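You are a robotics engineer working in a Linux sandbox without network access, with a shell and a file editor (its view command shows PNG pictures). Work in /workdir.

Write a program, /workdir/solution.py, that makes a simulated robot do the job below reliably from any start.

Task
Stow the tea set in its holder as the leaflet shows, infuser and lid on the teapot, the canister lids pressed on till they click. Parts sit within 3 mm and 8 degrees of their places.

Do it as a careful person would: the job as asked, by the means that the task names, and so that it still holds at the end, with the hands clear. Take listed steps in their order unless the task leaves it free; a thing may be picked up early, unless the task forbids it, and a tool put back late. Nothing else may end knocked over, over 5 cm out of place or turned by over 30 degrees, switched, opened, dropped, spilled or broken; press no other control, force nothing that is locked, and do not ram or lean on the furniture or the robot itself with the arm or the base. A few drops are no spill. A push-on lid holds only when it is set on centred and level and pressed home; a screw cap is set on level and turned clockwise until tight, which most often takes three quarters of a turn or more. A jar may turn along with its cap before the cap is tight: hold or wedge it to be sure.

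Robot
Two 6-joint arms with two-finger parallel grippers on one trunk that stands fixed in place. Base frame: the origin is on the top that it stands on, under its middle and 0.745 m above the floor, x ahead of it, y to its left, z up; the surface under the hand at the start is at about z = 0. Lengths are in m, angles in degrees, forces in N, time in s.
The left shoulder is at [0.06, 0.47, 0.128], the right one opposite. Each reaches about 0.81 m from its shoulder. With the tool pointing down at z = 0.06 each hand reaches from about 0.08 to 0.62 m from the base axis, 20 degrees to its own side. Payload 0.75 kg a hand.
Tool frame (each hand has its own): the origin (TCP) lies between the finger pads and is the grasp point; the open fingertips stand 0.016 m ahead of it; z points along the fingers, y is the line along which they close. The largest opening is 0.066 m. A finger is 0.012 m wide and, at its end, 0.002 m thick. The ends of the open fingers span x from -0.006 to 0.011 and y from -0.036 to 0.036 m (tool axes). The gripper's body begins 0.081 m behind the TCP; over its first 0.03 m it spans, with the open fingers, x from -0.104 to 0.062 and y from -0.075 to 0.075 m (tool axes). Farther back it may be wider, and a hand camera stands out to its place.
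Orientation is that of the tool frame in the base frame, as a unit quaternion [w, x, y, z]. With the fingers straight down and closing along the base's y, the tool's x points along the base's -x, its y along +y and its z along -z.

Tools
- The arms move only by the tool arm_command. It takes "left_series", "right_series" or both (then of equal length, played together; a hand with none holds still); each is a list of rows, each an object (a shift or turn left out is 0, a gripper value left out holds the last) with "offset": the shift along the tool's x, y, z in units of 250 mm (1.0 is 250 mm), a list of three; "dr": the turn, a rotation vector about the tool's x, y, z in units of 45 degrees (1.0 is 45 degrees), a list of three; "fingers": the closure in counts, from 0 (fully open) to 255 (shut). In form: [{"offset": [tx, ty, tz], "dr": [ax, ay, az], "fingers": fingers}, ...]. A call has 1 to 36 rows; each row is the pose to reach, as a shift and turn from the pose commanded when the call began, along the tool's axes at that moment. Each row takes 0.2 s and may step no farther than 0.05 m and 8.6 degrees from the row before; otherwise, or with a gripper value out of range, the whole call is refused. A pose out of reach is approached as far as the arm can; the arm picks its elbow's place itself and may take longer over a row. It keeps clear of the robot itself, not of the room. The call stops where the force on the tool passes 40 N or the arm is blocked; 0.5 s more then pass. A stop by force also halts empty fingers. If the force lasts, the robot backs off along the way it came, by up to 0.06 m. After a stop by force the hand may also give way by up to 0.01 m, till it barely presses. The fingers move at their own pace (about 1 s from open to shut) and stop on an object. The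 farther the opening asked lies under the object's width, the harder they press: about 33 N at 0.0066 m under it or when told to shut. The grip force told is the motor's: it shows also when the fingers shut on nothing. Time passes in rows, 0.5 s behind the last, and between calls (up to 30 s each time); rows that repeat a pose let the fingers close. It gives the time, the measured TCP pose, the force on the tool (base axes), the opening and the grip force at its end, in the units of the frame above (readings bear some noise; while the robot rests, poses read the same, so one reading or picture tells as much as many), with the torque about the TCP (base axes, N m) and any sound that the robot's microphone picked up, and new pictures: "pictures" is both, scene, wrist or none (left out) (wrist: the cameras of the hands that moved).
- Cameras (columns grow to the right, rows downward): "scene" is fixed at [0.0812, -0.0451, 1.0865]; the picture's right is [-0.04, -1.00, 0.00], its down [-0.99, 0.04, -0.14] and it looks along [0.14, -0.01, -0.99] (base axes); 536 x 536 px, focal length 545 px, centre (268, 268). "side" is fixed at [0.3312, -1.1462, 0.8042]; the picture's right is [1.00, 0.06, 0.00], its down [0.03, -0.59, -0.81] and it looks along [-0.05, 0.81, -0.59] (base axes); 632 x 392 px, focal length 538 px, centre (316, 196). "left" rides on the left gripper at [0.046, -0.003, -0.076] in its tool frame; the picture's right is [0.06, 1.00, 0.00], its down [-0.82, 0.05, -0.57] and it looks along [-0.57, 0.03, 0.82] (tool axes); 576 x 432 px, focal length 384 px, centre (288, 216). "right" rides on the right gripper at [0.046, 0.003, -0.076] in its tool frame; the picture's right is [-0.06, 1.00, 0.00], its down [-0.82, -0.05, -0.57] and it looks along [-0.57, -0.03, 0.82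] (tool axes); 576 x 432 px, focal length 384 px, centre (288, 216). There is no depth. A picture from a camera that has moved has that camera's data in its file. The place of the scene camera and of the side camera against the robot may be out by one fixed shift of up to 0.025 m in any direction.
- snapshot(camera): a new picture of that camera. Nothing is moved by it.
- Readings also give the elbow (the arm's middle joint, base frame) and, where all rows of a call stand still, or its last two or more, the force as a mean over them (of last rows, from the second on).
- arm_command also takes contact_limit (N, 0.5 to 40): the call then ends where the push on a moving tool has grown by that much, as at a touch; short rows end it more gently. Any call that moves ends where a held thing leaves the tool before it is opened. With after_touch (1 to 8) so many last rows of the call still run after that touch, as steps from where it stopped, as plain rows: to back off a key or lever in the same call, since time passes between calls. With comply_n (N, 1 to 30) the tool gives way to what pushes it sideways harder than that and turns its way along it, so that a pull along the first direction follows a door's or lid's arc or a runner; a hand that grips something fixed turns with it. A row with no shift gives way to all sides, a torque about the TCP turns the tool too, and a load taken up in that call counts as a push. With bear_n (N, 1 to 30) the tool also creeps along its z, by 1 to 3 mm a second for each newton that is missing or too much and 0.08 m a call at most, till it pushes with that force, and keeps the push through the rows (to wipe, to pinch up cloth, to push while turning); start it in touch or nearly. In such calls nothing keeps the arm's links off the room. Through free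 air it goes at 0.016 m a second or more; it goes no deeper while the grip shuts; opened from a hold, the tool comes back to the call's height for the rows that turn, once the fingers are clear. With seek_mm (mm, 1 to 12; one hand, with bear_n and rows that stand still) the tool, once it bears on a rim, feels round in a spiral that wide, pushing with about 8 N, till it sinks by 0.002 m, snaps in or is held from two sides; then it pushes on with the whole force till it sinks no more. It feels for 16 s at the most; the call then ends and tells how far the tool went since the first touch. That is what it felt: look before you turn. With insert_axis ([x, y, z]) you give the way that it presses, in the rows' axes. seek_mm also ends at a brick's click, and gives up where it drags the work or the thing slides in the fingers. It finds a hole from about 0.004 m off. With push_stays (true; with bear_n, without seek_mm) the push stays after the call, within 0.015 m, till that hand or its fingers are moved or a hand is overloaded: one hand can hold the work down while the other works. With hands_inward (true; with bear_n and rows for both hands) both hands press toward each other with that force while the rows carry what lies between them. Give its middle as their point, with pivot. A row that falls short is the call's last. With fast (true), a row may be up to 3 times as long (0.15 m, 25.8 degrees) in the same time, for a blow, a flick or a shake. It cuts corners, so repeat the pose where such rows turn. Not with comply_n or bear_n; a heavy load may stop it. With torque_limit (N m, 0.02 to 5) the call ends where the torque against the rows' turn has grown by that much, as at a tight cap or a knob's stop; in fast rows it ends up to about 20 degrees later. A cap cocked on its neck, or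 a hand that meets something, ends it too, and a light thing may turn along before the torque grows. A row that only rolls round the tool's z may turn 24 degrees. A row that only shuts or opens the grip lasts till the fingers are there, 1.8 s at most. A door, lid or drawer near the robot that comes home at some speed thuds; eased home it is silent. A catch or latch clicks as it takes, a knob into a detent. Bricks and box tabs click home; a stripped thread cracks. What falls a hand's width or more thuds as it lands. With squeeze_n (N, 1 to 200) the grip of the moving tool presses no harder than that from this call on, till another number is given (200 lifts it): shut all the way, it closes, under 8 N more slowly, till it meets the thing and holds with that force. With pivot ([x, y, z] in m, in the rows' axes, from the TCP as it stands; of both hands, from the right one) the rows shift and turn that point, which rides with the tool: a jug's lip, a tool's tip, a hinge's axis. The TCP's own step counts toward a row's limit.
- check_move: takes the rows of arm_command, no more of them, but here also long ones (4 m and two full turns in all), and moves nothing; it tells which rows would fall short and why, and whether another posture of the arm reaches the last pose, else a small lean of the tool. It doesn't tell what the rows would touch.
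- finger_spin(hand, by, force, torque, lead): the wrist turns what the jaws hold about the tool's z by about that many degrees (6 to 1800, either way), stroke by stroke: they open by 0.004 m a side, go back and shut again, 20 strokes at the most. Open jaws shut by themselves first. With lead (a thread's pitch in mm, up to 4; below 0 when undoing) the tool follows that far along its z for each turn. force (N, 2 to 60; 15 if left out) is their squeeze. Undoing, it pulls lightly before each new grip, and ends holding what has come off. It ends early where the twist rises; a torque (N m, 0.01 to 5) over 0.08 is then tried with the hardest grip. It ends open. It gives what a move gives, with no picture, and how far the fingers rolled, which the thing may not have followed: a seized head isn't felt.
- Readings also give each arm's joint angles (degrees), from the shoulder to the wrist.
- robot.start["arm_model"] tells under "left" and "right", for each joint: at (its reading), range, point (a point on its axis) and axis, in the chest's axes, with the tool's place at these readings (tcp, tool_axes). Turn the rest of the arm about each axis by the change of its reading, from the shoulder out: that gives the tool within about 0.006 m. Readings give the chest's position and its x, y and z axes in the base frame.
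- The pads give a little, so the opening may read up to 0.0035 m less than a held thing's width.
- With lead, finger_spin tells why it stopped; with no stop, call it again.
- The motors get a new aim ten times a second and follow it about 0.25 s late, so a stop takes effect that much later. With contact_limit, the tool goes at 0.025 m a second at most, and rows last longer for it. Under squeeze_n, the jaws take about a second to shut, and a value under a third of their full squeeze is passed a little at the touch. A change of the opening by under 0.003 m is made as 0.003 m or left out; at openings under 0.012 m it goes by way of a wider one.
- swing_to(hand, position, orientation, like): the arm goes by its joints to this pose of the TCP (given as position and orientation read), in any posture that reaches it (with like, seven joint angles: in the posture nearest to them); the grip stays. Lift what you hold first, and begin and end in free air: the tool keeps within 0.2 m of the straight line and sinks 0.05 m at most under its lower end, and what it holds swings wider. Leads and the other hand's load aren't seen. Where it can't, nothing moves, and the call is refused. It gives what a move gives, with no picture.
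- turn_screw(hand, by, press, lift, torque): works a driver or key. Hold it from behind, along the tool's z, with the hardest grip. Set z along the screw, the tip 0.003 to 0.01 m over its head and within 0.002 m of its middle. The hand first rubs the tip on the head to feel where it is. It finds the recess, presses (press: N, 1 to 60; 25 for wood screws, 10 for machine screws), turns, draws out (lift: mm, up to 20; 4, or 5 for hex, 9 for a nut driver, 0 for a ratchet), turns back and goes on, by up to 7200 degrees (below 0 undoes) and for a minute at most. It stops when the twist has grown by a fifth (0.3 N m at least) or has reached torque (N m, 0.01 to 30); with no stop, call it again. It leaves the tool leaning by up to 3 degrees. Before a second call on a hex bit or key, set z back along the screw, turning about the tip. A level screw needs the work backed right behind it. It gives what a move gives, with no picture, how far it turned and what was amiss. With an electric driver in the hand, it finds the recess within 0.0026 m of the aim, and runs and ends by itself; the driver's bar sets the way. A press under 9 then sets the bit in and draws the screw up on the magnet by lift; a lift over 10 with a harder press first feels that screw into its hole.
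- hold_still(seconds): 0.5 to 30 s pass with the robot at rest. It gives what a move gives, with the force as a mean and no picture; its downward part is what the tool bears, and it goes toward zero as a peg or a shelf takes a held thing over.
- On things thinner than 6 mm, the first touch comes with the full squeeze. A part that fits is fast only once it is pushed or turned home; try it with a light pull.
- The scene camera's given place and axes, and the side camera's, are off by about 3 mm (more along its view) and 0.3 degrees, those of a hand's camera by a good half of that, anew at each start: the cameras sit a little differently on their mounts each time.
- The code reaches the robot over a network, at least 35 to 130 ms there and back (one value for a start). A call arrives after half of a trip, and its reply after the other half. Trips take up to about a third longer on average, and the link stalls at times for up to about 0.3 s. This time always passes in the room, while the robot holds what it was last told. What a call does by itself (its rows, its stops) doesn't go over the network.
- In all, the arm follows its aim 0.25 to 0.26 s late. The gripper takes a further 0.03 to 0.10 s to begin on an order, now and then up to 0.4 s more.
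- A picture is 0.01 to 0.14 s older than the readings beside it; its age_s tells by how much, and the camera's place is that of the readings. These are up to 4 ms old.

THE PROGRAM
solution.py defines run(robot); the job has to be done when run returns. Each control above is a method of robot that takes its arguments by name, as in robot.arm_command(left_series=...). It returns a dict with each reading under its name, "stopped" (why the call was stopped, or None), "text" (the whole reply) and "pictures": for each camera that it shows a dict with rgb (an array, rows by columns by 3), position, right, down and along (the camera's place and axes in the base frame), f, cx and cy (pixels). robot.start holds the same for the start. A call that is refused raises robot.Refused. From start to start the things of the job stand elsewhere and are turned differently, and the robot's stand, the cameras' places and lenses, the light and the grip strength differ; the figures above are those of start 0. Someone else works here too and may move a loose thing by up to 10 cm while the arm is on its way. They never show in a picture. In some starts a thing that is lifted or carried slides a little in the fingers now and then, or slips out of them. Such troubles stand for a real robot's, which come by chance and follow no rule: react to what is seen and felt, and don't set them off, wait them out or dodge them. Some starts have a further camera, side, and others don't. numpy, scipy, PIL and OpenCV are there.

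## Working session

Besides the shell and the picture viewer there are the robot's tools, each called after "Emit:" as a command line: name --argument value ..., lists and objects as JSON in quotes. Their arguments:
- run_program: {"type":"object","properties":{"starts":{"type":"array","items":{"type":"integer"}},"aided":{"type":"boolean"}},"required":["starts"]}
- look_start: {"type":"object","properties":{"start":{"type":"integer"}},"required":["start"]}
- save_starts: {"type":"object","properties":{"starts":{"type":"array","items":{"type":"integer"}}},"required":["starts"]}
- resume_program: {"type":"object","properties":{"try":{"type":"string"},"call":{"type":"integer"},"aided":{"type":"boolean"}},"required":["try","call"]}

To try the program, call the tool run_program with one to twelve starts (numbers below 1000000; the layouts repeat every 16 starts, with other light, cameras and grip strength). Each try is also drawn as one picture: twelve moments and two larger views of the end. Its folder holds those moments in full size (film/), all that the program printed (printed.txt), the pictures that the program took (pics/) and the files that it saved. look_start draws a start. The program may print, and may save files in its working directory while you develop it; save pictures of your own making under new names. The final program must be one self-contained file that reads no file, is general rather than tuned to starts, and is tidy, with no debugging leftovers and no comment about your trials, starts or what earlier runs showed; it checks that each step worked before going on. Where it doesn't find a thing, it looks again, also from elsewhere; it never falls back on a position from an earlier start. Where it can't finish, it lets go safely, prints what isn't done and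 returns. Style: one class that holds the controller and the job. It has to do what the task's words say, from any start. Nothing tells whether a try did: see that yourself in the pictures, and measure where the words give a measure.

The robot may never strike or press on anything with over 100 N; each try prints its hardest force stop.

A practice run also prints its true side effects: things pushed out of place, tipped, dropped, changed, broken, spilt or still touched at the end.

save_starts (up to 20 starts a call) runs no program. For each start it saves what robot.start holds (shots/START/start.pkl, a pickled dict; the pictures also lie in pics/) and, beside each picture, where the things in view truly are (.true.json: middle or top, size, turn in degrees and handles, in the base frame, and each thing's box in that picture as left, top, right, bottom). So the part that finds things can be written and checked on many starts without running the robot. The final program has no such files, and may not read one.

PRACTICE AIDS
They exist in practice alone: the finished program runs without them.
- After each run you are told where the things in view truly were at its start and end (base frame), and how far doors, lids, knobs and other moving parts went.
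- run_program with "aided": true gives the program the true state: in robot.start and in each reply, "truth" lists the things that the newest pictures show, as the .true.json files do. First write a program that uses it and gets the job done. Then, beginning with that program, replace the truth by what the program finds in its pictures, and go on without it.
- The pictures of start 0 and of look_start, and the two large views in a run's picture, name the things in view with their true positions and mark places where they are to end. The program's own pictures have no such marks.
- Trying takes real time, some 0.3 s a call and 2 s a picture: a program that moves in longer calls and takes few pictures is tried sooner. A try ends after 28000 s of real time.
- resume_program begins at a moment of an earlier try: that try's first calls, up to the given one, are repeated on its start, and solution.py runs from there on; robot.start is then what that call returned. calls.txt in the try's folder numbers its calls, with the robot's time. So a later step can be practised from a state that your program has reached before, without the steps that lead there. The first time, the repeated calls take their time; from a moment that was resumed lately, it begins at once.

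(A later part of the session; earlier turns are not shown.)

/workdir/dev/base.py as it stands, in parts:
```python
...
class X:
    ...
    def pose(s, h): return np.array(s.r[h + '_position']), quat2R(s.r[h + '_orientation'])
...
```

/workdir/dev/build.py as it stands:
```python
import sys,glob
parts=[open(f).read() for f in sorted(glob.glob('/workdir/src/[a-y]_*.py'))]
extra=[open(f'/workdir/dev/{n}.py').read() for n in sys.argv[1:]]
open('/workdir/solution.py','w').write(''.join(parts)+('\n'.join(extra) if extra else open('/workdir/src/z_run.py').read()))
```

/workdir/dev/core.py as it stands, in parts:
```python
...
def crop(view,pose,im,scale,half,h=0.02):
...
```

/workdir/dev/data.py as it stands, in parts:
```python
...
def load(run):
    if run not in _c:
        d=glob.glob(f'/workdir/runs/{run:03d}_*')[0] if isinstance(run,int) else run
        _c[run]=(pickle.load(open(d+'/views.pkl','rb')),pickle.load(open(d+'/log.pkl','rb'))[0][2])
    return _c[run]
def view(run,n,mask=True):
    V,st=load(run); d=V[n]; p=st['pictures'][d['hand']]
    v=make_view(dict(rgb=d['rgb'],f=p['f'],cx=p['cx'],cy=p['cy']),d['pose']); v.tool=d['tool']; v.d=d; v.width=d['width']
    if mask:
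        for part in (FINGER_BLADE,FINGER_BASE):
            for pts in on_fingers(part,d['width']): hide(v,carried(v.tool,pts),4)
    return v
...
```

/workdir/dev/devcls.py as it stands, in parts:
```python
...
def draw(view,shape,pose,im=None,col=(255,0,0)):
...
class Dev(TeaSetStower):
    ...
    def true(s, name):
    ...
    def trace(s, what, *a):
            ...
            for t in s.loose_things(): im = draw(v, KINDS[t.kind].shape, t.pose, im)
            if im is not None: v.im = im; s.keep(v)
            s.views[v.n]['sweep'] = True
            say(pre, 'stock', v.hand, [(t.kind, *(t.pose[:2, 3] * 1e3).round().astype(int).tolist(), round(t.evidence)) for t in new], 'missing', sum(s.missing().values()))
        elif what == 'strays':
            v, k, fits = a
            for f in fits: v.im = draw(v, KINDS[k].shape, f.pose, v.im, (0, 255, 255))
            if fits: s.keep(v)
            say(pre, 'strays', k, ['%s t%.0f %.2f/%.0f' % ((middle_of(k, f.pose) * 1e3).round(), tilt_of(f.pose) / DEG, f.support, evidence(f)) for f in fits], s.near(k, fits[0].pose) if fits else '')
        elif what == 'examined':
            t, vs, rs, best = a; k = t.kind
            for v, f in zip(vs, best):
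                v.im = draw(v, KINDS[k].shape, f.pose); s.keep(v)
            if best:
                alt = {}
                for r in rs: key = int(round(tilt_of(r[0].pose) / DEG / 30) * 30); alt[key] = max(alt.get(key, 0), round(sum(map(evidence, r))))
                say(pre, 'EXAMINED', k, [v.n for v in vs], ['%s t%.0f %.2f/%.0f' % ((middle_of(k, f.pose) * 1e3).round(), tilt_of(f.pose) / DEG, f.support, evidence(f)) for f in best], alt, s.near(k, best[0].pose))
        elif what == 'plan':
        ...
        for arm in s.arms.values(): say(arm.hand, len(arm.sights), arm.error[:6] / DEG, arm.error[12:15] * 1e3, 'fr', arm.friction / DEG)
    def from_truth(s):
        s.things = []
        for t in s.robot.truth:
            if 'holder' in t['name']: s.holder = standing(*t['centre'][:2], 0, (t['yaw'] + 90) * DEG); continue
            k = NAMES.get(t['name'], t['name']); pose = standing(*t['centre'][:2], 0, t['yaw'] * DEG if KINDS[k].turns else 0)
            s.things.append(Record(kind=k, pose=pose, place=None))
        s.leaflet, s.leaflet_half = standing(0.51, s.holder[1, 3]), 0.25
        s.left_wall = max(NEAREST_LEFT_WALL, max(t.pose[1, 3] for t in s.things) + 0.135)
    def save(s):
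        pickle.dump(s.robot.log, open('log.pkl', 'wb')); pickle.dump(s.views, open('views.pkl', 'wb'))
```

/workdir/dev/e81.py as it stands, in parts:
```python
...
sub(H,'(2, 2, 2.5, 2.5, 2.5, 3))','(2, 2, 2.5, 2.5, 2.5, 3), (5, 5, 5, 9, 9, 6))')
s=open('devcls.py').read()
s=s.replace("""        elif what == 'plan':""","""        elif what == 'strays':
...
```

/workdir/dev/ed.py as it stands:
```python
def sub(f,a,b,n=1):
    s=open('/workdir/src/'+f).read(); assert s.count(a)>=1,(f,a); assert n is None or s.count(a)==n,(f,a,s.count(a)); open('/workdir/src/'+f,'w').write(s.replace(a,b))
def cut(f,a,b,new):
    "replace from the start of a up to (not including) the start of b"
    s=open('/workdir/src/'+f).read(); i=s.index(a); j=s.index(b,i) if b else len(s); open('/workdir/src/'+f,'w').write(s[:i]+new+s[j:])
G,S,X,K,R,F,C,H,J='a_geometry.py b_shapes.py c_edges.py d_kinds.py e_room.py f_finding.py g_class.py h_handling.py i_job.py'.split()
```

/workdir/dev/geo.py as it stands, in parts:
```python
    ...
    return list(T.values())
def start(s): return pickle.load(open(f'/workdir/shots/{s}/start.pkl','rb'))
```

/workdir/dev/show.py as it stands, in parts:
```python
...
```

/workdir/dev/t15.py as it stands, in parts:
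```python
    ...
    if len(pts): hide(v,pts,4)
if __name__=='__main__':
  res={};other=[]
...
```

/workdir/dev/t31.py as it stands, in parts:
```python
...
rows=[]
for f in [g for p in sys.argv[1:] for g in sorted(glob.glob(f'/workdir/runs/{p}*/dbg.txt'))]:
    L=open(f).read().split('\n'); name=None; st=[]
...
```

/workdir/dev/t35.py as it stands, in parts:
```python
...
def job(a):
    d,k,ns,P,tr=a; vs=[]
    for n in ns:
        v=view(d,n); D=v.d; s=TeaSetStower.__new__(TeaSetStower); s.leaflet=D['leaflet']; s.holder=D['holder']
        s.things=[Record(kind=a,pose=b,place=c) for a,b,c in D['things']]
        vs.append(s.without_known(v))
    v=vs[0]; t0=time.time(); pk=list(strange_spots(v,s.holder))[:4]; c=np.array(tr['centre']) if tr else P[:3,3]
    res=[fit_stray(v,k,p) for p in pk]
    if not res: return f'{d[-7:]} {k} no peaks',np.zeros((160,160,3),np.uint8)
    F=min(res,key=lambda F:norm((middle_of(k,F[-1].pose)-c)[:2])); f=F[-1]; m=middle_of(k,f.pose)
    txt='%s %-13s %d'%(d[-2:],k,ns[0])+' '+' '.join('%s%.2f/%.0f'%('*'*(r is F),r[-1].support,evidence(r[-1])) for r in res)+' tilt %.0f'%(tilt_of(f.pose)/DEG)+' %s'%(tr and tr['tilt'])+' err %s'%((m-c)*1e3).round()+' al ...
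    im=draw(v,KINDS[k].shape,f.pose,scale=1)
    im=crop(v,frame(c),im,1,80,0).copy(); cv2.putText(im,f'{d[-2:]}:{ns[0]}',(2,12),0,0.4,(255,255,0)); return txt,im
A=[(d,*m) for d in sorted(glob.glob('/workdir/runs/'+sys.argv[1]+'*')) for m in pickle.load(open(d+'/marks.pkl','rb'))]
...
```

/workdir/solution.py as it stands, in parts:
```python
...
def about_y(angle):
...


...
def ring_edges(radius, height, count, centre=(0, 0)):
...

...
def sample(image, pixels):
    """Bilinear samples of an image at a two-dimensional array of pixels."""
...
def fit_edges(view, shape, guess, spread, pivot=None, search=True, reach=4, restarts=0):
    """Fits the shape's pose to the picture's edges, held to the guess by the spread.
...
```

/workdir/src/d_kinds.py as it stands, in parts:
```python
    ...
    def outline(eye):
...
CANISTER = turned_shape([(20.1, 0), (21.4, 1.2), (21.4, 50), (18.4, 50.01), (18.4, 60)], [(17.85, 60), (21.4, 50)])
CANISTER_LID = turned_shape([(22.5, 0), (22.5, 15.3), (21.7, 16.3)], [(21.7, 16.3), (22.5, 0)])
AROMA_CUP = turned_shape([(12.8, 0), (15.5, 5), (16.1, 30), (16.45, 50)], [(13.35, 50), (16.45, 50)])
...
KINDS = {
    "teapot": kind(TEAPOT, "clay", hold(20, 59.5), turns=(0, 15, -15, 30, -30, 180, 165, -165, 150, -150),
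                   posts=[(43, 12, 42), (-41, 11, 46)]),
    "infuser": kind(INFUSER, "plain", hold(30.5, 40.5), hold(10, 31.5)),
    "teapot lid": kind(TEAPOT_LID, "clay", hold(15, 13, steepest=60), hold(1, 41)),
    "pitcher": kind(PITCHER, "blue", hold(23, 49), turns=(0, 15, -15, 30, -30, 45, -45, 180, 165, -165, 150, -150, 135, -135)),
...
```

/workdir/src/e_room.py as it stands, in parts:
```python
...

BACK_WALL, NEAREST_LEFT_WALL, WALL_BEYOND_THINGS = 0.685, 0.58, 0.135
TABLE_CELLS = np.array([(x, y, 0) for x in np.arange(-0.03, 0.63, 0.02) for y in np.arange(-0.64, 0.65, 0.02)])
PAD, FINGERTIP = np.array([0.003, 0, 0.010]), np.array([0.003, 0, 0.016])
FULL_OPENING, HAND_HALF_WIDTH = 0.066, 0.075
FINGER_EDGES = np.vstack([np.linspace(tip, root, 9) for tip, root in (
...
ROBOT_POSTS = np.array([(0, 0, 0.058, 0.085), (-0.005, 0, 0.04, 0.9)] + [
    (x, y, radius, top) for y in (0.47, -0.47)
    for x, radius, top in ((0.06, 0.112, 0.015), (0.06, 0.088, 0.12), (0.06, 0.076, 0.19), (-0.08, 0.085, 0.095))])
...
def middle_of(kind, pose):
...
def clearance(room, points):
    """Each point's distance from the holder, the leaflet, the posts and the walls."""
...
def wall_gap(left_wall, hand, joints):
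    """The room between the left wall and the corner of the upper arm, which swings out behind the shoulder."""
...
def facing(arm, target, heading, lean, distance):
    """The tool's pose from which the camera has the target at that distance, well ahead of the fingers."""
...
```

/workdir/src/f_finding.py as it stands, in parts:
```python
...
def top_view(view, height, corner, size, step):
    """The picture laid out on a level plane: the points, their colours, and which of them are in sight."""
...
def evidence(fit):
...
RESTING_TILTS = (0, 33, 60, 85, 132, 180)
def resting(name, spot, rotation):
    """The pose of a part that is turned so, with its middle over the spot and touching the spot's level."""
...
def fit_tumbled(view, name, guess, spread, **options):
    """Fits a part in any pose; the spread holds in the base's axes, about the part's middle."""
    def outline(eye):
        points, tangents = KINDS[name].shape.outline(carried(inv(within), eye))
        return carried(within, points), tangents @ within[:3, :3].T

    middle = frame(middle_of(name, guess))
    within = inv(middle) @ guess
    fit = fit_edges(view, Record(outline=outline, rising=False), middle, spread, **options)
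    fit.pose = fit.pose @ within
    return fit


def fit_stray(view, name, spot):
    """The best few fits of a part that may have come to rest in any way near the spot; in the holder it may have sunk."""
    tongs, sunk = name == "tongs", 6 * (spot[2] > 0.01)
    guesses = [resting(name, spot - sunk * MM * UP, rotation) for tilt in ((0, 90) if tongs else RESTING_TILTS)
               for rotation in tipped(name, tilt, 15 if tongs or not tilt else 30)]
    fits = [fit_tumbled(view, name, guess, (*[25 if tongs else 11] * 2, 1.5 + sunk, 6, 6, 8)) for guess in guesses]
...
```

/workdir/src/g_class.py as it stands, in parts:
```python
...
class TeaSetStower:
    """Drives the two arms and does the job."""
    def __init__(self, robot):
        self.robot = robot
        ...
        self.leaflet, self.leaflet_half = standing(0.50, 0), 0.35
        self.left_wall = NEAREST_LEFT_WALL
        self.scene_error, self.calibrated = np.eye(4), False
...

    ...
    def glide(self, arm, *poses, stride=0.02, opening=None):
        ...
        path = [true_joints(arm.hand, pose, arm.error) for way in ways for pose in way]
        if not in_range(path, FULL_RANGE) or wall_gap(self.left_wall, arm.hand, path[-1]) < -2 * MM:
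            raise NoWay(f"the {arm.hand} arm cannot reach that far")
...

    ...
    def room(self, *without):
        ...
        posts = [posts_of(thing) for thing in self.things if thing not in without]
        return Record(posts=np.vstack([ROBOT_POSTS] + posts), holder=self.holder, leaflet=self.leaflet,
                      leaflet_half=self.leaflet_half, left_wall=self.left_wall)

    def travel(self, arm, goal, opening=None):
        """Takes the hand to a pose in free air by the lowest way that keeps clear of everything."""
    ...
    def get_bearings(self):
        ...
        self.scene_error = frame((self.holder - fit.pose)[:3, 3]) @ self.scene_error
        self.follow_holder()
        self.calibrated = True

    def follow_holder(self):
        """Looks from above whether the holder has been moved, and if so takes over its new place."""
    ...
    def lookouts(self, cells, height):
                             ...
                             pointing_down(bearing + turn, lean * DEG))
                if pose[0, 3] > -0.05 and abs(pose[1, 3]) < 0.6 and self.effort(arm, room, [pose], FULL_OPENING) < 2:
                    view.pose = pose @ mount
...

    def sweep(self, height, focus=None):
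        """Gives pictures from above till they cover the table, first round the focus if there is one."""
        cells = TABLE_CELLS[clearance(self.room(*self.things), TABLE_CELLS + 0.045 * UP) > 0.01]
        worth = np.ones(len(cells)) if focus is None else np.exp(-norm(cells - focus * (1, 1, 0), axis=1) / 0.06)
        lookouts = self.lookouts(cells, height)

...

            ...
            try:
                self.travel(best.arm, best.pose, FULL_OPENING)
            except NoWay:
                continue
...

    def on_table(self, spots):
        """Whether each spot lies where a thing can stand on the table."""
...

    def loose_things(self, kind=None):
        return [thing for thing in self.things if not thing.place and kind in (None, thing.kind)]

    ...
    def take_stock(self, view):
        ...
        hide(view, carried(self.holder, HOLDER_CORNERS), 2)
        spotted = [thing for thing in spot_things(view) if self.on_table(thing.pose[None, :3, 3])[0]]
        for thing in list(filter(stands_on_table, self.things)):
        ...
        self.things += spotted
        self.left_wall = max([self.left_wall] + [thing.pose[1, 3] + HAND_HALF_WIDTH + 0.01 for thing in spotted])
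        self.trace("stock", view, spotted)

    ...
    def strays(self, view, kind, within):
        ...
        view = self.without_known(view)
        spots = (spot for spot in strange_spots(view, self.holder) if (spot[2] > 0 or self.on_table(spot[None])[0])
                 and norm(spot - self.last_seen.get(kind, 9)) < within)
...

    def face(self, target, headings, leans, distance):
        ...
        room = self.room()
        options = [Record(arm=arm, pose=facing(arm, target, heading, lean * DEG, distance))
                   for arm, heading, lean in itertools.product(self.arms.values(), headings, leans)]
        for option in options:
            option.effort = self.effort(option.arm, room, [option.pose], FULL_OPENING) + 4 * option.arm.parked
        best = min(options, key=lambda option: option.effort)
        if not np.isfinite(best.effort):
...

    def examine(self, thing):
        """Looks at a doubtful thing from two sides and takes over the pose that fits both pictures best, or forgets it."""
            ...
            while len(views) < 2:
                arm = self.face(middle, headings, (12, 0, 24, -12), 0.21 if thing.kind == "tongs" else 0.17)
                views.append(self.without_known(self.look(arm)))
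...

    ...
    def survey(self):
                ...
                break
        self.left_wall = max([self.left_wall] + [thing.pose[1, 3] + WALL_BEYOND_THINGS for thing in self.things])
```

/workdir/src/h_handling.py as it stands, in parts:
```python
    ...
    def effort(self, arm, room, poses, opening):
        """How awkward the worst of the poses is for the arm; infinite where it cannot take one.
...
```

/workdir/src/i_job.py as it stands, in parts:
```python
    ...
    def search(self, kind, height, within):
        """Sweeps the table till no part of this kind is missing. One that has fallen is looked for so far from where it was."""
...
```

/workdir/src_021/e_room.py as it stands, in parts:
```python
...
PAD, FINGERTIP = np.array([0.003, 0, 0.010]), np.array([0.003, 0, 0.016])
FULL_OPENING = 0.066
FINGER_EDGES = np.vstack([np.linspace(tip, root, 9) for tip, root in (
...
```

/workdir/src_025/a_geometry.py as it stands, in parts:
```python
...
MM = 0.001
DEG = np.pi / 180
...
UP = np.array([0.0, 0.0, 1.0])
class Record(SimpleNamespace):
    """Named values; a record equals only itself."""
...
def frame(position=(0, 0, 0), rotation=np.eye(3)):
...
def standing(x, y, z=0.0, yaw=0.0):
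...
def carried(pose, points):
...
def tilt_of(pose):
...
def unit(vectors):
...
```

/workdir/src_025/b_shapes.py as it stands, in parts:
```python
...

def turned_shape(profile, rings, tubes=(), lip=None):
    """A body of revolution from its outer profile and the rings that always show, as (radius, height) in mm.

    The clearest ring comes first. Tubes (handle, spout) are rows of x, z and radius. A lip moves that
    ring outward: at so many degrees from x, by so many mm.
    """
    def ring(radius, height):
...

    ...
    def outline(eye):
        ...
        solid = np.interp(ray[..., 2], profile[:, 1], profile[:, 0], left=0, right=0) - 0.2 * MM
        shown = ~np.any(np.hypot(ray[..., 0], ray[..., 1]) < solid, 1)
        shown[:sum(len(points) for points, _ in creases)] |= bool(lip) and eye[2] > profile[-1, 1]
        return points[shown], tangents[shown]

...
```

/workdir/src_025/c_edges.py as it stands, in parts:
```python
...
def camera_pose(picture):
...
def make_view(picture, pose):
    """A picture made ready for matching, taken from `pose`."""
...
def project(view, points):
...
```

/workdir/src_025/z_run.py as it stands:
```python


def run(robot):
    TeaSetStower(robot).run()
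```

View /workdir/v/a.png

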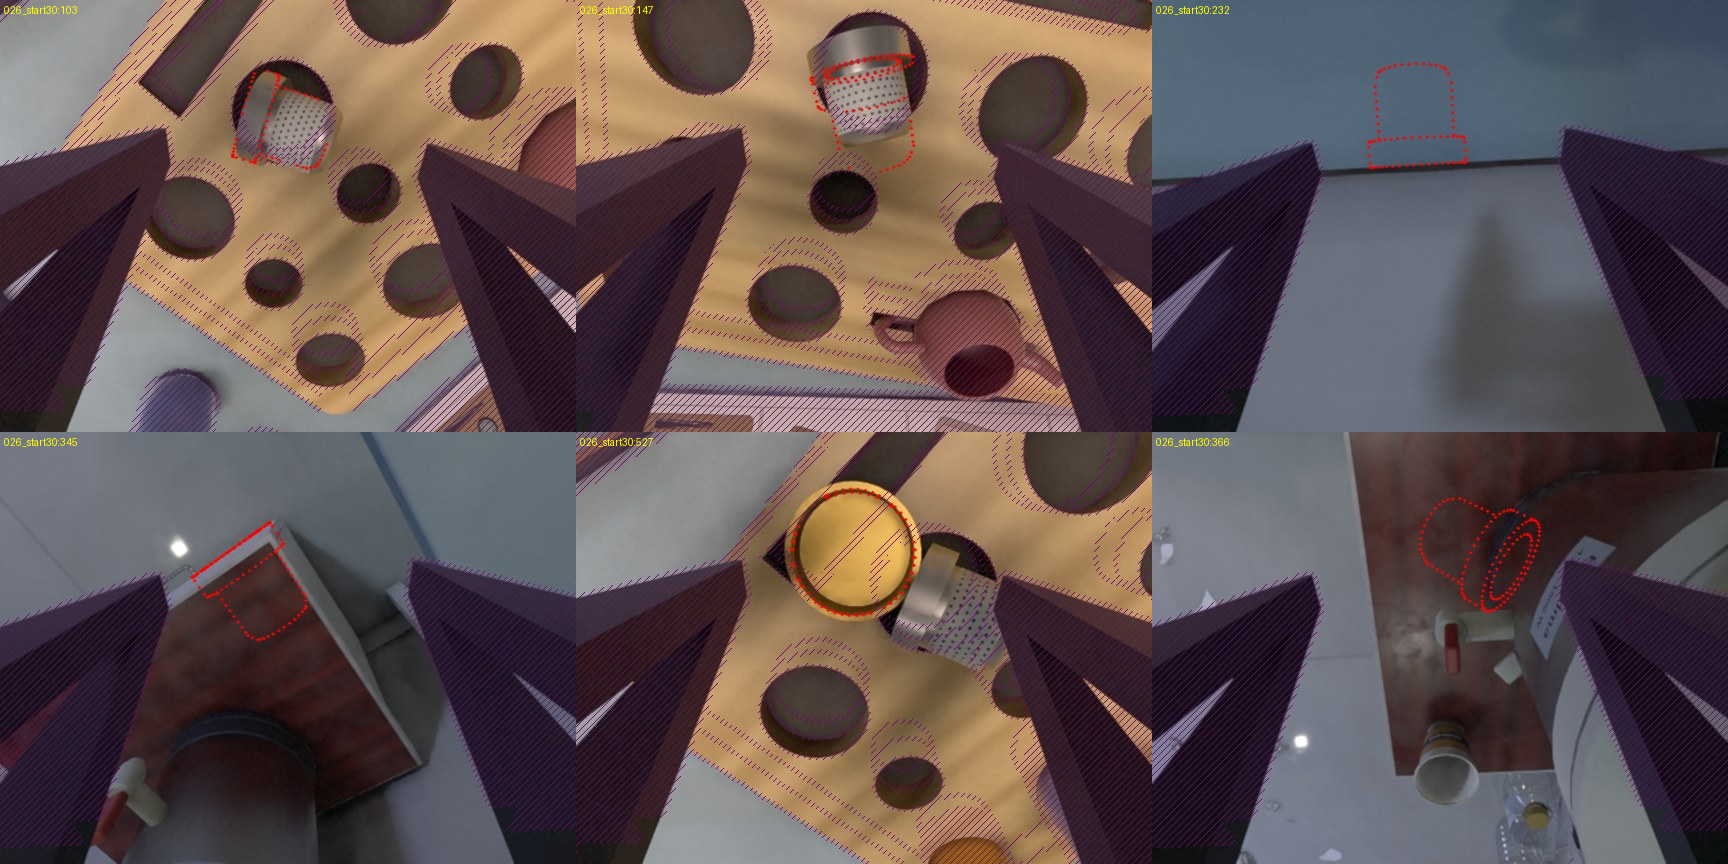

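```bash
cd /workdir/dev; cat > t40.py <<'E'
from data import *
import json
from PIL import Image
tiles=[]
for s in range(16):
    st=pickle.load(open(f'/workdir/shots/{s}/start.pkl','rb')); p=st['pictures']['scene']; v=make_view(p,camera_pose(p))
    T=json.load(open(glob.glob(f'/workdir/shots/{s}/pics/*scene.true.json')[0])); T=T if isinstance(T,list) else T.get('truth') or T.get('things')
    h=[t for t in T if 'holder' in t['name']][0]['centre']; ys=[t['centre'][1]-h[1] for t in T]; xs=[t['centre'][0] for t in T]
    print(s,h[:2],'things y-rel %.2f %.2f x %.2f %.2f'%(min(ys),max(ys),min(xs),max(xs)))
    pts,col,seen=top_view(v,0,(-0.2,h[1]-0.95),(250,475),0.004)
    im=((np.clip(col/255,0,1))**0.6*255*seen[...,None]).astype(np.uint8)[::-1,::-1].copy()
    for y in (-0.7,-0.6,0.6,0.7): c=int(475-(y+0.95)/0.004); im[::3,c]=(255,255,0)
    for x in (-0.1,0.65): r=int(250-(x+0.2)/0.004); im[r,::3]=(255,255,0)
    cv2.putText(im,'%d y%.2f'%(s,h[1]),(4,14),0,0.5,(255,0,0)); tiles.append(im)
Image.fromarray(np.vstack([np.hstack(tiles[i:i+4]) for i in range(0,16,4)])).save('/workdir/v/a.png')
E
cd ..; python dev/build.py; cd dev; python t40.py
```

```text
0 [0.347, 0.02] things y-rel -0.46 0.34 x 0.00 0.54
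1 [0.368, -0.017] things y-rel -0.47 0.53 x 0.04 0.43
2 [0.356, -0.001] things y-rel -0.51 0.52 x -0.01 0.56
3 [0.366, 0.047] things y-rel -0.50 0.39 x -0.00 0.47
4 [0.36, -0.037] things y-rel -0.48 0.45 x 0.11 0.48
5 [0.377, -0.088] things y-rel -0.50 0.52 x 0.03 0.54
6 [0.353, 0.036] things y-rel -0.48 0.43 x 0.01 0.38
7 [0.383, 0.122] things y-rel -0.42 0.45 x 0.06 0.51
8 [0.35, -0.047] things y-rel -0.52 0.37 x 0.06 0.49
9 [0.325, 0.001] things y-rel -0.36 0.53 x 0.01 0.48
10 [0.347, 0.02] things y-rel -0.53 0.47 x 0.03 0.56
11 [0.376, 0.125] things y-rel -0.50 0.46 x 0.07 0.48
12 [0.348, 0.113] things y-rel -0.35 0.47 x 0.07 0.48
13 [0.357, 0.012] things y-rel -0.37 0.38 x 0.06 0.53
14 [0.357, 0.108] things y-rel -0.46 0.40 x 0.11 0.55
15 [0.366, 0.124] things y-rel -0.47 0.44 x 0.07 0.47
```

View /workdir/v/a.png

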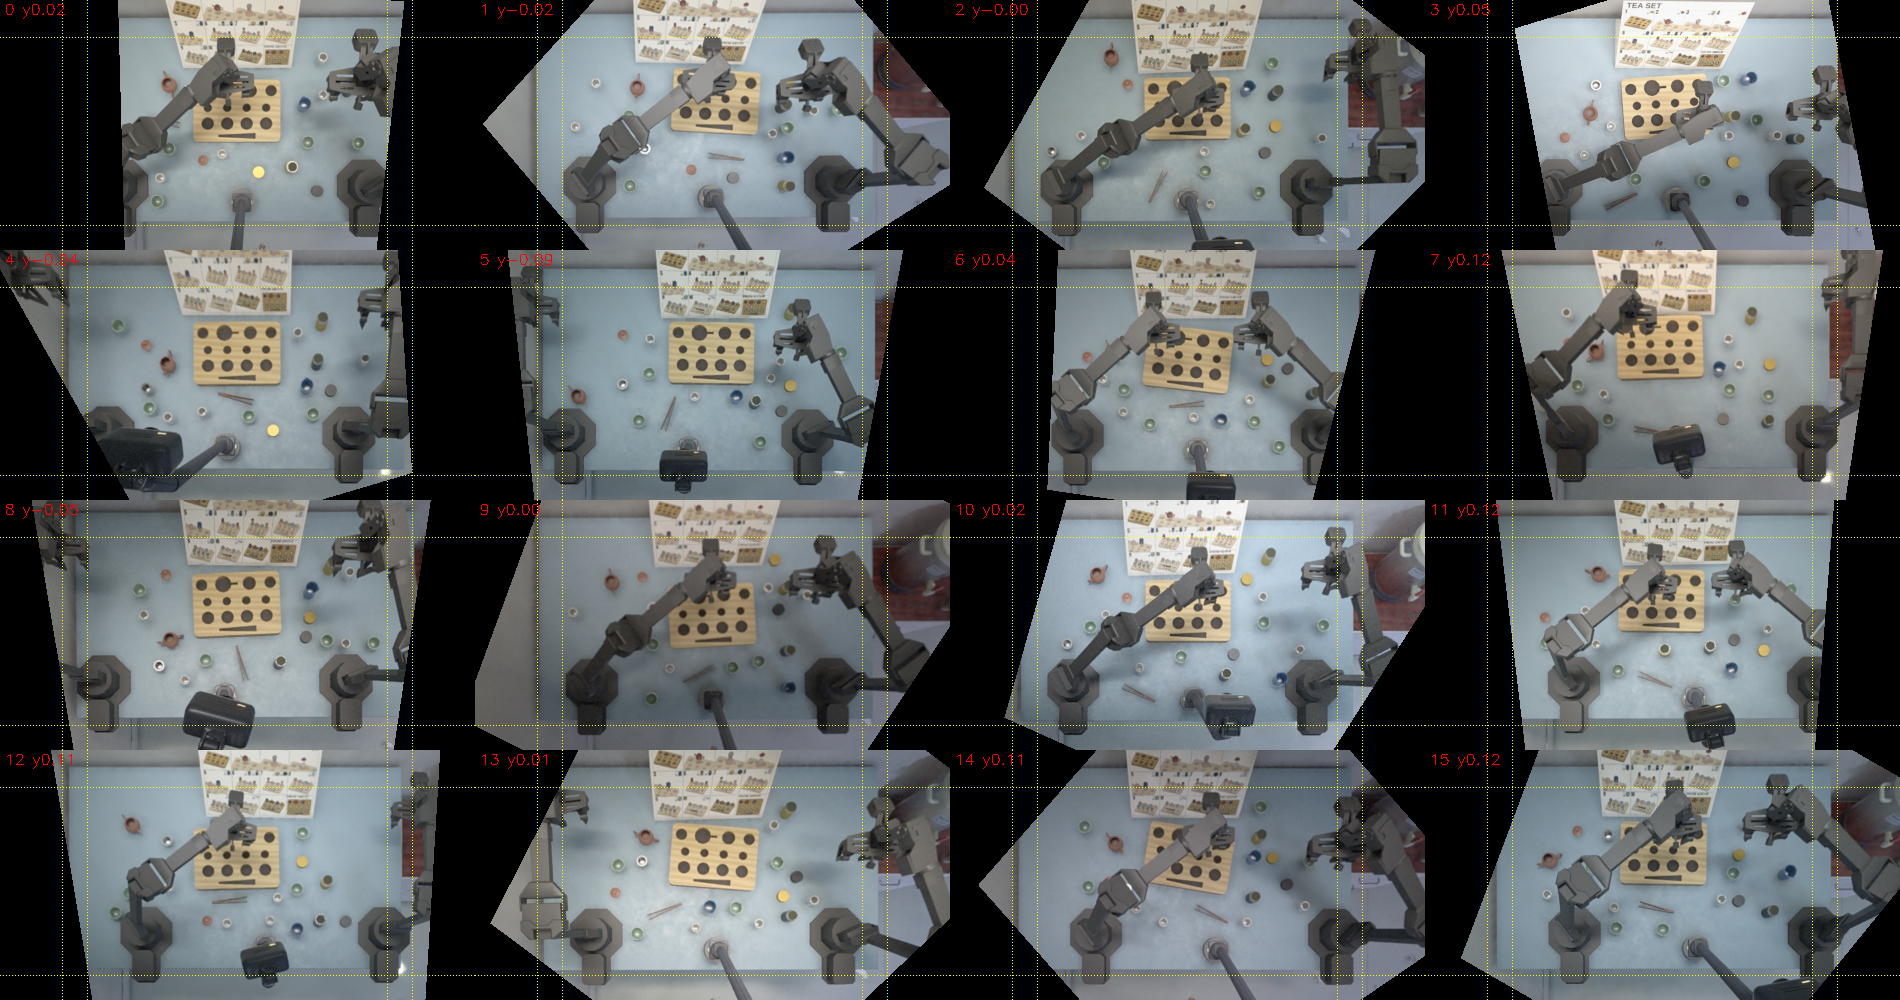

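```bash
cd /workdir/dev; cat > e82.py <<'E'
from ed import *
cut(R,'BACK_WALL, NEAREST','PAD, FINGERTIP','''# The holder stands halfway along the table, and y is counted from there. An urn stands beyond the table's right end.
BACK_WALL, LEFT_WALL, URN = 0.685, 0.665, np.array([0.6, -0.95, 0.25, 0.6])
TABLE_CELLS = np.array([(x, y, 0) for x in np.arange(-0.03, 0.65, 0.02) for y in np.arange(-0.6, 0.61, 0.02)])
''')
sub(R,'FULL_OPENING, HAND_HALF_WIDTH = 0.066, 0.075','FULL_OPENING = 0.066')
sub(C,'self.left_wall = NEAREST_LEFT_WALL','self.table = standing(0, -0.085)')
sub(C,'wall_gap(self.left_wall, arm.hand','wall_gap(self.table[1, 3] + LEFT_WALL, arm.hand')
sub(C,'''        return Record(posts=np.vstack([ROBOT_POSTS] + posts), holder=self.holder, leaflet=self.leaflet,
                      leaflet_half=self.leaflet_half, left_wall=self.left_wall)''','''        return Record(posts=np.vstack([ROBOT_POSTS, URN + (0, self.table[1, 3], 0, 0)] + posts), holder=self.holder,
                      leaflet=self.leaflet, leaflet_half=self.leaflet_half, left_wall=self.table[1, 3] + LEFT_WALL)''')
sub(C,'''        self.follow_holder()
        self.calibrated = True''','''        self.follow_holder()
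        self.table, self.calibrated = standing(0, self.holder[1, 3]), True''')
sub(C,'if pose[0, 3] > -0.05 and abs(pose[1, 3]) < 0.6 and','if pose[0, 3] > -0.05 and abs(pose[1, 3] - self.table[1, 3]) < 0.6 and')
sub(C,'''        cells = TABLE_CELLS[clearance(self.room(*self.things), TABLE_CELLS + 0.045 * UP) > 0.01]
''','''        cells = carried(self.table, TABLE_CELLS)
        cells = cells[clearance(self.room(*self.things), cells + 0.045 * UP) > 0.01]
''')
cut(C,'    def on_table','    def loose_things','''    def on_table(self, spot):
        """Whether a thing can stand on the table there."""
        x, y, _ = spot - self.table[:3, 3]
        return x > -0.06 and y > -0.63 and clearance(self.room(*self.things), spot[None] * (1, 1, 0))[0] > 0.005

''')
sub(C,'if self.on_table(thing.pose[None, :3, 3])[0]]','if self.on_table(thing.pose[:3, 3])]')
sub(C,'''        self.left_wall = max([self.left_wall] + [thing.pose[1, 3] + HAND_HALF_WIDTH + 0.01 for thing in spotted])
''','')
sub(C,'''        self.left_wall = max([self.left_wall] + [thing.pose[1, 3] + WALL_BEYOND_THINGS for thing in self.things])
''','')
sub(C,'self.on_table(spot[None])[0])','self.on_table(spot))')
sub(C,'''        self.travel(best.arm, best.pose, FULL_OPENING)
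        return best.arm''','''        self.tried.append((best.arm, best.pose))
        self.travel(best.arm, best.pose, FULL_OPENING)
        return best.arm''')
sub(C,'''        options = [Record(arm=arm, pose=facing(arm, target, heading, lean * DEG, distance))
                   for arm, heading, lean in itertools.product(self.arms.values(), headings, leans)]
        for option in options:
            option.effort = self.effort(option.arm, room, [option.pose], FULL_OPENING) + 4 * option.arm.parked
''','''        options = [Record(arm=arm, pose=facing(arm, target, heading, lean * DEG, distance), effort=number + 4 * arm.parked)
                   for arm, heading, (number, lean) in itertools.product(self.arms.values(), headings, enumerate(leans))]
        for option in options:
            option.effort += self.effort(option.arm, room, [option.pose], FULL_OPENING)
''')
sub(C,'(12, 0, 24, -12), 0.21','(22, 14, 6, -4, -14), 0.21')
sub(K,'[(21.7, 16.3), (22.5, 0)])','[(21.7, 16.3), (22.5, 0), (19.3, 0)])')
sub(F,'''        points, tangents = KINDS[name].shape.outline(carried(inv(within), eye))
        return carried(within, points), tangents @ within[:3, :3].T
''','''        points, tangents = KINDS[name].shape.outline(carried(inv(within), eye))
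        points = carried(within, points)
        across = unit(points - eye) @ np.linalg.svd(eye[None])[2][1:].T * norm(eye)
        _, single = np.unique(np.round(across / (2 * MM)) @ (1, 1000), return_index=True)
        return points[single], tangents[single] @ within[:3, :3].T
''')
sub(F,'''"""Fits a part in any pose; the spread holds in the base's axes, about the part's middle."""''','''"""Fits a part in any pose; the spread holds in the base's axes, about the part's middle.

    Points that show in one spot count once, or else any straight edge would pass for a rim seen edge on.
    """''')
s=open('devcls.py').read(); s=s[:s.index('    def from_truth')]+s[s.index('    def save(s)'):]; open('devcls.py','w').write(s)
E
python e82.py; cd ..; python dev/build.py; cd dev; cat > t41.py <<'E'
"offline examine on the pairs of close views that runs took"
from data import *
import sys,re,time
from multiprocessing import Pool
from PIL import Image
def stower(D):
    s=TeaSetStower.__new__(TeaSetStower); s.leaflet=D['leaflet']; s.holder=D['holder']; s.table=standing(0,s.holder[1,3]); s.leaflet_half=0.21; s.arms={}
    s.things=[Record(kind=a,pose=b,place=c,doubtful=False,evidence=0) for a,b,c in D['things']]; return s
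def job(a):
    d,k,ns,true=a; raw=[view(d,n) for n in ns]; s=stower(raw[0].d)
    aim=lambda t: norm(project(raw[0],middle_of(k,t.pose))-(288,110))
    t=min(s.loose_things(k),key=aim); t.doubtful=True; it=iter(raw); out={}
    s.face=lambda *a: Record(); s.look=lambda arm: next(it); s.tool=lambda arm: np.eye(4)
    s.trace=lambda what,*a: out.update({what:a}); t0=time.time(); s.examine(t); _,vs,rs,best=out['examined']
    alt={}
    for r in rs: key=int(round(tilt_of(r[0].pose)/DEG/30)*30); alt[key]=max(alt.get(key,0),round(sum(map(evidence,r))))
    txt='%s %s %s %s'%(d[-2:],k,ns[0],'YES' if t in s.things else 'no ')+' %s '%(middle_of(k,best[0].pose)*1e3).round()+' '.join('t%.0f %.2f/%.0f'%(tilt_of(f.pose)/DEG,f.support,evidence(f)) for f in best)+' %s %s %.0fs'%(alt,true,time.time()-t0)
    ims=[cv2.resize(crop(v,frame(middle_of(k,f.pose)),draw(v,KINDS[k].shape,f.pose,scale=1),1,90,0),(150,150)).copy() for v,f in zip(vs,best)]
    cv2.putText(ims[0],f'{d[-2:]}:{ns[0]}',(2,12),0,0.4,(255,255,0)); return txt,np.hstack(ims)
if __name__=='__main__':
    A=[]
    for d in sorted(glob.glob('/workdir/runs/'+sys.argv[1]+'*')):
        seen=[]
        for l in open(d+'/dbg.txt'):
            m=re.search(r"EXAMINED (.*?) \[(\d+), (\d+)\] \['\[(.*?)\].*\} ?(.*)",l)
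            if m:
                p=np.array(m[4].split(),float)
                if sum(norm(p-q)<15 for q in seen)<2 and (len(sys.argv)<3 or any(a in m[1] for a in sys.argv[2:])): A.append((d,m[1],[int(m[2]),int(m[3])],m[5]))
                seen.append(p)
    cv2.setNumThreads(1); R=Pool(2).map(job,A,1); tiles=[r[1] for r in R]; print('\n'.join(r[0] for r in R))
    while len(tiles)%6: tiles.append(0*tiles[0])
    Image.fromarray(np.vstack([np.hstack(tiles[i:i+6]) for i in range(0,len(tiles),6)])).save('/workdir/v/a.png')
E
OMP_NUM_THREADS=1 python t41.py 026 | cut -c1-170
```

```text
29 infuser 113 YES [188. 191.  17.] t79 0.75/56 t79 0.65/40 {90: 95, 30: 44, 60: 49, 0: 38} TRUE [188. 192.  18.] t79 7s
29 teapot lid 178 YES [265. 254.  12.] t2 0.83/35 t1 0.85/37 {0: 72, 120: 18, 30: 49, 60: 10} TRUE [266. 256.  13.] t0 6s
29 pitcher 225 YES [308. 306.  24.] t91 0.74/40 t91 0.74/39 {90: 79, 60: 24, 0: 24, 180: 12} TRUE [309. 308.  24.] t91 11s
29 gold lid 316 YES [ 262. -260.   10.] t178 0.71/42 t179 0.76/48 {0: 75, 150: 52, 30: 70, 180: 90}  5s
29 gold lid 330 YES [ 262. -260.   10.] t178 0.70/42 t178 0.73/45 {30: 69, 150: 47, 0: 66, 180: 86}  7s
29 aroma cup 583 YES [319. 277.  16.] t89 0.89/41 t89 0.87/41 {90: 82, 120: 42, 60: 39, 150: 32} TRUE [320. 279.  16.] t88 6s
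29 aroma cup 601 YES [319. 279.  16.] t86 0.93/51 t85 0.88/44 {90: 95, 120: 38, 60: 40, 150: 34} TRUE [320. 281.  16.] t88 6s
29 aroma cup 667 YES [ 353. -318.   25.] t0 0.86/54 t1 0.90/46 {0: 100, 30: 67, 120: 6, 180: 34} TRUE [ 356. -316.   25.] t0 7s
29 tasting cup 711 no  [437. 151.  65.] t130 0.32/4 t129 0.21/-2 {120: 2, 90: 0, 30: 0, 180: 0} TRUE [455. 431.  23.] t86 7s
29 tasting cup 715 no  [258. 161.  23.] t88 0.18/-4 t89 0.24/-0 {60: 0, 90: 0, 120: 0, 180: 0} TRUE [ 64. 306.  18.] t0 7s
29 tasting cup 721 no  [295. 171.  22.] t93 0.34/8 t85 0.35/5 {90: 13, 120: 6, 60: 1} TRUE [ 64. 306.  18.] t0 7s
29 tasting cup 733 no  [271. 176.  23.] t83 0.42/7 t84 0.26/0 {60: 6, 30: 0, 90: 8, 120: 6} TRUE [ 64. 306.  18.] t0 7s
29 tasting cup 745 no  [278. 168.  30.] t134 0.33/4 t133 0.27/1 {90: 2, 30: 0, 120: 5} TRUE [ 64. 306.  18.] t0 7s
29 tasting cup 751 no  [421. 264.  23.] t86 0.05/-10 t86 0.05/-8 {90: 0, 60: 0, 120: 0} TRUE [455. 431.  23.] t86 7s
29 tasting cup 757 no  [463. 231.  23.] t86 0.13/-8 t86 0.14/-6 {90: 0, 120: 0} TRUE [455. 431.  23.] t86 7s
29 tasting cup 769 no  [374. 367.  23.] t87 0.07/-9 t87 0.08/-7 {60: 0, 90: 0, 120: 0, 180: 0} TRUE [455. 431.  23.] t86 6s
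29 tongs 934 YES [356. 331.   7.] t0 0.96/121 t0 0.85/72 {0: 193, 90: 63} TRUE [357. 333.   8.] t0 7s
30 infuser 99 no  [274. 131.  53.] t131 0.23/-1 t131 0.25/-0 {60: 0, 30: 0, 120: 0, 90: 0} TRUE [309.  78.  41.] t106 7s
30 infuser 103 no  [304.  84.  41.] t61 0.48/19 t63 0.52/21 {60: 39, 90: 33, 30: 28} TRUE [309.  78.  41.] t106 8s
30 infuser 111 no  [277.  79.  44.] t72 0.38/9 t75 0.39/13 {60: 22, 30: 10, 120: 4, 90: 4} TRUE [309.  78.  41.] t106 7s
30 infuser 119 no  [306.  82.  46.] t63 0.44/18 t65 0.40/14 {60: 32, 30: 22, 90: 31} TRUE [309.  78.  41.] t106 7s
30 infuser 139 no  [308. 157.  43.] t176 0.29/1 t175 0.39/4 {60: 0, 120: 0, 90: 0, 30: 0, 180: 5} TRUE [309.  78.  41.] t106 7s
30 infuser 217 no  [283. 272.  51.] t131 0.25/0 t131 0.21/-2 {90: 0, 120: 0, 180: 0} TRUE [309.  78.  41.] t106 7s
30 infuser 226 no  [ 212. -256.   28.] t134 0.05/-10 t134 0.13/-6 {90: 0, 60: 0, 120: 0} TRUE [309.  78.  41.] t106 7s
30 infuser 239 no  [ 554. -166.   19.] t86 0.00/-0 t87 0.45/7 {150: 0, 90: 7, 180: 6, 30: 6, 120: 3, 60: 3} TRUE [309.  78.  41.] t106 7s
30 infuser 261 no  [ 640. -408.   28.] t123 0.21/-3 t123 0.02/-15 {90: 0, 60: 0, 120: 0} TRUE [309.  78.  41.] t106 7s
30 infuser 337 no  [ 372. -647.   20.] t92 0.24/-1 t92 0.39/9 {90: 8, 30: 0, 120: 0, 150: 0} TRUE [309.  78.  41.] t106 7s
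30 infuser 341 no  [ 549. -562.   17.] t82 0.40/10 t86 0.45/15 {60: 3, 120: 4, 90: 26} TRUE [309.  78.  41.] t106 7s
30 infuser 345 no  [ 358. -610.   20.] t94 0.44/15 t94 0.25/0 {90: 15, 120: 1, 180: 0} TRUE [309.  78.  41.] t106 7s
30 infuser 351 no  [ 77. 114.  27.] t131 0.03/-10 t131 0.07/-12 {90: 0, 120: 0, 180: 0} TRUE [309.  78.  41.] t106 7s
30 infuser 360 no  [ 541. -555.   20.] t76 0.43/17 t79 0.30/3 {60: 4, 120: 4, 180: 5, 90: 20} TRUE [309.  78.  41.] t106 7s
30 infuser 364 no  [ 462. -758.   28.] t132 0.37/8 t131 0.20/-4 {90: 3, 120: 5, 60: 2} TRUE [309.  78.  41.] t106 7s
30 pitcher 425 YES [305. -29.  55.] t91 0.77/34 t89 0.67/27 {90: 62, 0: 11, 120: 21, 60: 29, 30: 16} TRUE [308. -30.  53.] t91 10s
30 gold lid 522 YES [263.  80.  34.] t177 0.86/45 t178 0.63/24 {0: 63, 120: 48, 30: 59, 180: 70}  6s
30 gold lid 527 YES [263.  80.  32.] t175 0.82/42 t176 0.61/23 {0: 61, 30: 50, 180: 65}  5s
30 gold lid 532 YES [263.  80.  33.] t177 0.82/41 t177 0.64/24 {0: 61, 120: 41, 30: 56, 180: 65}  5s
30 aroma cup 588 YES [326. 366.  15.] t87 0.93/42 t87 0.95/42 {90: 85, 120: 32, 150: 29, 60: 37} TRUE [331. 363.  16.] t88 6s
30 aroma cup 650 YES [314. 344.  15.] t86 0.79/33 t85 0.83/44 {90: 76, 120: 29, 60: 33, 150: 33} TRUE [319. 342.  16.] t88 6s
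30 tasting cup 721 YES [397. 336.  18.] t1 0.89/65 t0 0.94/70 {0: 134, 30: 115} TRUE [401. 333.  18.] t0 7s
30 tasting cup 766 YES [138. 264.  19.] t0 0.77/53 t0 0.81/57 {0: 109, 30: 92, 180: 72} TRUE [142. 262.  18.] t0 7s
30 tongs 813 YES [259. 149.  34.] t89 0.92/36 t90 0.91/37 {90: 72} TRUE [263. 146.  38.] t90 7s
30 tongs 818 YES [258. 149.  34.] t89 0.93/37 t89 0.93/37 {90: 73, 0: 39} TRUE [263. 146.  38.] t90 7s
30 tongs 843 YES [133. 184.   8.] t3 0.89/108 t6 0.90/72 {0: 180, 90: 60} TRUE [135. 182.   8.] t180 7s
30 tongs 878 YES [241. 122.  37.] t91 0.92/29 t91 0.97/37 {0: 31, 90: 66} TRUE [245. 119.  38.] t90 7s
30 tongs 902 YES [142. 184.   7.] t0 0.92/80 t0 0.92/78 {0: 158, 90: 53} TRUE [145. 182.   8.] t0 7s
30 tongs 941 YES [145. 252.   9.] t1 0.88/74 t2 0.87/89 {0: 162, 90: 50} TRUE [147. 257.   8.] t0 7s
30 tongs 980 YES [148. 253.   9.] t2 0.92/79 t2 0.93/114 {0: 193, 90: 52} TRUE [153. 249.   8.] t0 7s
30 tongs 1138 YES [115. 119.   7.] t7 0.86/103 t9 0.87/73 {0: 176, 90: 52} TRUE [120. 117.   8.] t0 7s
30 tongs 1214 YES [ 338. -176.    8.] t1 0.78/87 t1 0.81/91 {0: 178, 90: 47} TRUE [ 343. -182.    8.] t0 7s
```

```bash
cd /workdir/dev; cat > t42.py <<'E'
from data import *
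from PIL import Image
import solution as S
tiles=[]
for d,n,P in (('026_start29',316,(262,-260,16.3)),('026_start29',318,(263,-260,16.3)),('026_start30',522,(263,80,46.3)),('026_start30',524,(263,80,46.3))):
    v=view('/workdir/runs/'+d,n); P=frame(np.array(P)*MM,about_y(np.pi))
    ring=ring_edges(0.0225,0,60); f=fit_edges(v,Record(outline=lambda e:ring,rising=False),P,(3,3,0.5,0.3,0.3,0),restarts=6); P=f.pose
    xs=np.arange(-28,28,0.125); pts=np.stack(np.broadcast_arrays(xs[:,None],xs[None,:],0*xs[None,:]),-1)*MM
    im=sample(v.rgb,project(v,carried(P,pts))); im=((im/255)**0.8*255).clip(0,255).astype(np.uint8).copy()
    for r in (18,20,22.5):
        for a in range(0,360,15): cv2.circle(im,(int(224+r*8*np.cos(a*DEG)),int(224+r*8*np.sin(a*DEG))),1,(255,0,0),-1)
    tiles.append(im); print(f.support)
Image.fromarray(np.hstack(tiles)).save('/workdir/v/a.png')
E
python t42.py
```

```text
0.7174279226278304
0.6758679963500112
0.6597156309086039
0.7374189066623544
```

View /workdir/v/a.png

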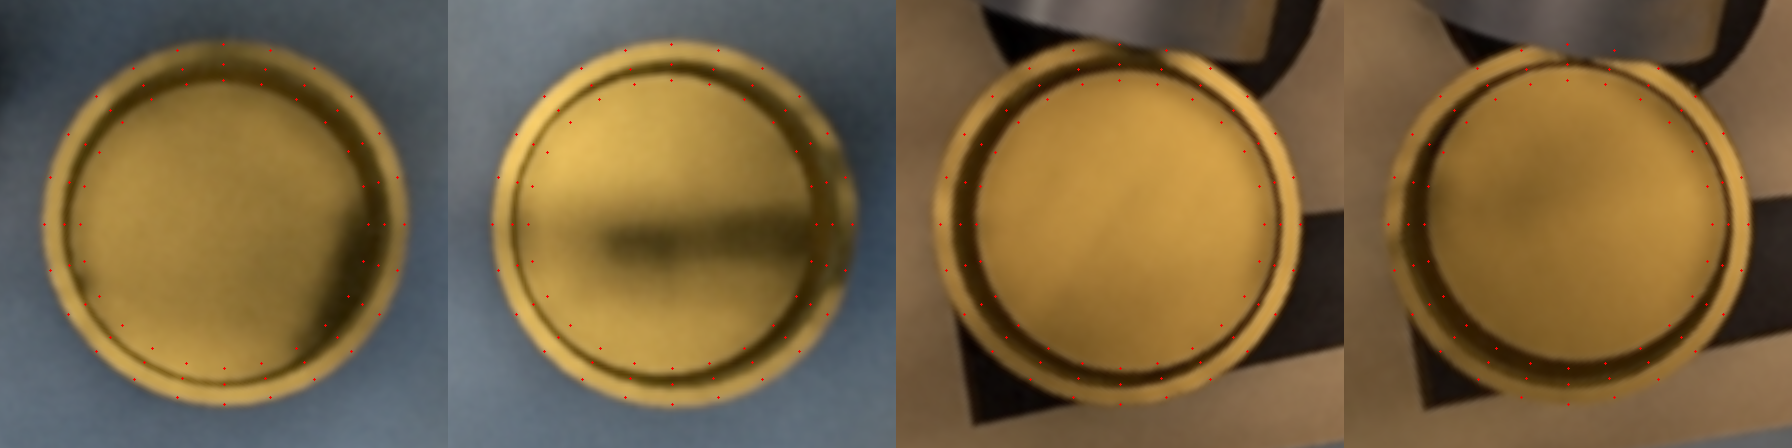

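```bash
cd /workdir/dev; cat > e83.py <<'E'
from ed import *
sub(K,'[(21.7, 16.3), (22.5, 0), (19.3, 0)])','[(21.7, 16.3), (22.5, 0), (20.2, 0), (20.2, 10)],\n                            hollow=(20.4, 10.2))')
sub(S,'def turned_shape(profile, rings, tubes=(), lip=None):','def turned_shape(profile, rings, tubes=(), lip=None, hollow=(0, 0)):')
sub(S,'''ring outward: at so many degrees from x, by so many mm.
''','''ring outward: at so many degrees from x, by so many mm. The underside may be hollow: so wide and so high.
''')
sub(S,'''        shown = ~np.any(np.hypot(ray[..., 0], ray[..., 1]) < solid, 1)
''','''        radii = np.hypot(ray[..., 0], ray[..., 1])
        shown = ~np.any((radii < solid) & ((radii > hollow[0] * MM) | (ray[..., 2] > hollow[1] * MM)), 1)
''')
sub(F,'''    guesses = [resting(name, spot - sunk * MM * UP, rotation) for tilt in ((0, 90) if tongs else RESTING_TILTS)
''','''    tilts = (0, 90) if tongs else range(0, 181, 18) if sunk else RESTING_TILTS
    guesses = [resting(name, spot - sunk * MM * UP, rotation) for tilt in tilts
''')
E
python e83.py; cd ..; python dev/build.py; cd dev; OMP_NUM_THREADS=1 python t41.py 026 lid infuser | grep -v "no  .*t1[23]" | cut -c1-170
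```

```text
29 infuser 113 YES [188. 191.  17.] t79 0.75/56 t79 0.65/40 {90: 95, 30: 44, 60: 49, 0: 38} TRUE [188. 192.  18.] t79 8s
29 teapot lid 178 YES [265. 254.  12.] t2 0.83/35 t1 0.85/37 {0: 72, 120: 18, 30: 49, 60: 10} TRUE [266. 256.  13.] t0 6s
29 gold lid 316 YES [ 261. -260.   11.] t177 0.88/83 t177 0.85/77 {0: 75, 150: 73, 30: 70, 180: 161}  7s
29 gold lid 330 YES [ 262. -260.   11.] t177 0.88/83 t177 0.87/77 {30: 69, 150: 71, 0: 66, 180: 160}  7s
30 infuser 103 YES [306.  81.  42.] t105 0.77/28 t105 0.91/29 {60: 35, 30: 27, 120: 57, 90: 30} TRUE [309.  78.  41.] t106 15s
30 infuser 111 YES [279.  73.  35.] t76 0.51/16 t74 0.57/29 {60: 22, 30: 5, 150: 9, 90: 45} TRUE [309.  78.  41.] t106 14s
30 infuser 119 YES [306.  81.  42.] t105 0.81/29 t105 0.78/31 {60: 31, 30: 24, 120: 57, 90: 59} TRUE [309.  78.  41.] t106 15s
30 infuser 139 no  [308. 157.  43.] t176 0.29/1 t175 0.39/4 {60: 0, 150: 4, 180: 5} TRUE [309.  78.  41.] t106 13s
30 infuser 239 no  [ 554. -166.   19.] t86 0.00/-0 t87 0.45/7 {150: 0, 90: 7, 180: 6, 30: 6, 120: 3, 60: 3} TRUE [309.  78.  41.] t106 7s
30 infuser 337 no  [ 372. -647.   20.] t92 0.24/-1 t92 0.39/9 {90: 8, 30: 0, 120: 0, 150: 0} TRUE [309.  78.  41.] t106 7s
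30 infuser 341 no  [ 549. -562.   17.] t82 0.40/10 t86 0.45/15 {60: 3, 120: 4, 90: 26} TRUE [309.  78.  41.] t106 6s
30 infuser 345 no  [ 358. -610.   20.] t94 0.44/15 t94 0.25/0 {90: 15, 120: 1, 180: 0} TRUE [309.  78.  41.] t106 6s
30 infuser 360 no  [ 541. -555.   20.] t76 0.43/17 t79 0.30/3 {60: 4, 120: 4, 180: 5, 90: 20} TRUE [309.  78.  41.] t106 7s
30 gold lid 522 YES [262.  80.  42.] t178 0.86/58 t179 0.82/46 {0: 42, 150: 85, 180: 104}  12s
30 gold lid 527 YES [262.  80.  41.] t179 0.87/58 t180 0.77/44 {0: 61, 180: 102, 150: 84}  13s
30 gold lid 532 YES [262.  80.  42.] t178 0.86/63 t179 0.81/43 {0: 55, 150: 87, 180: 105}  14s
```

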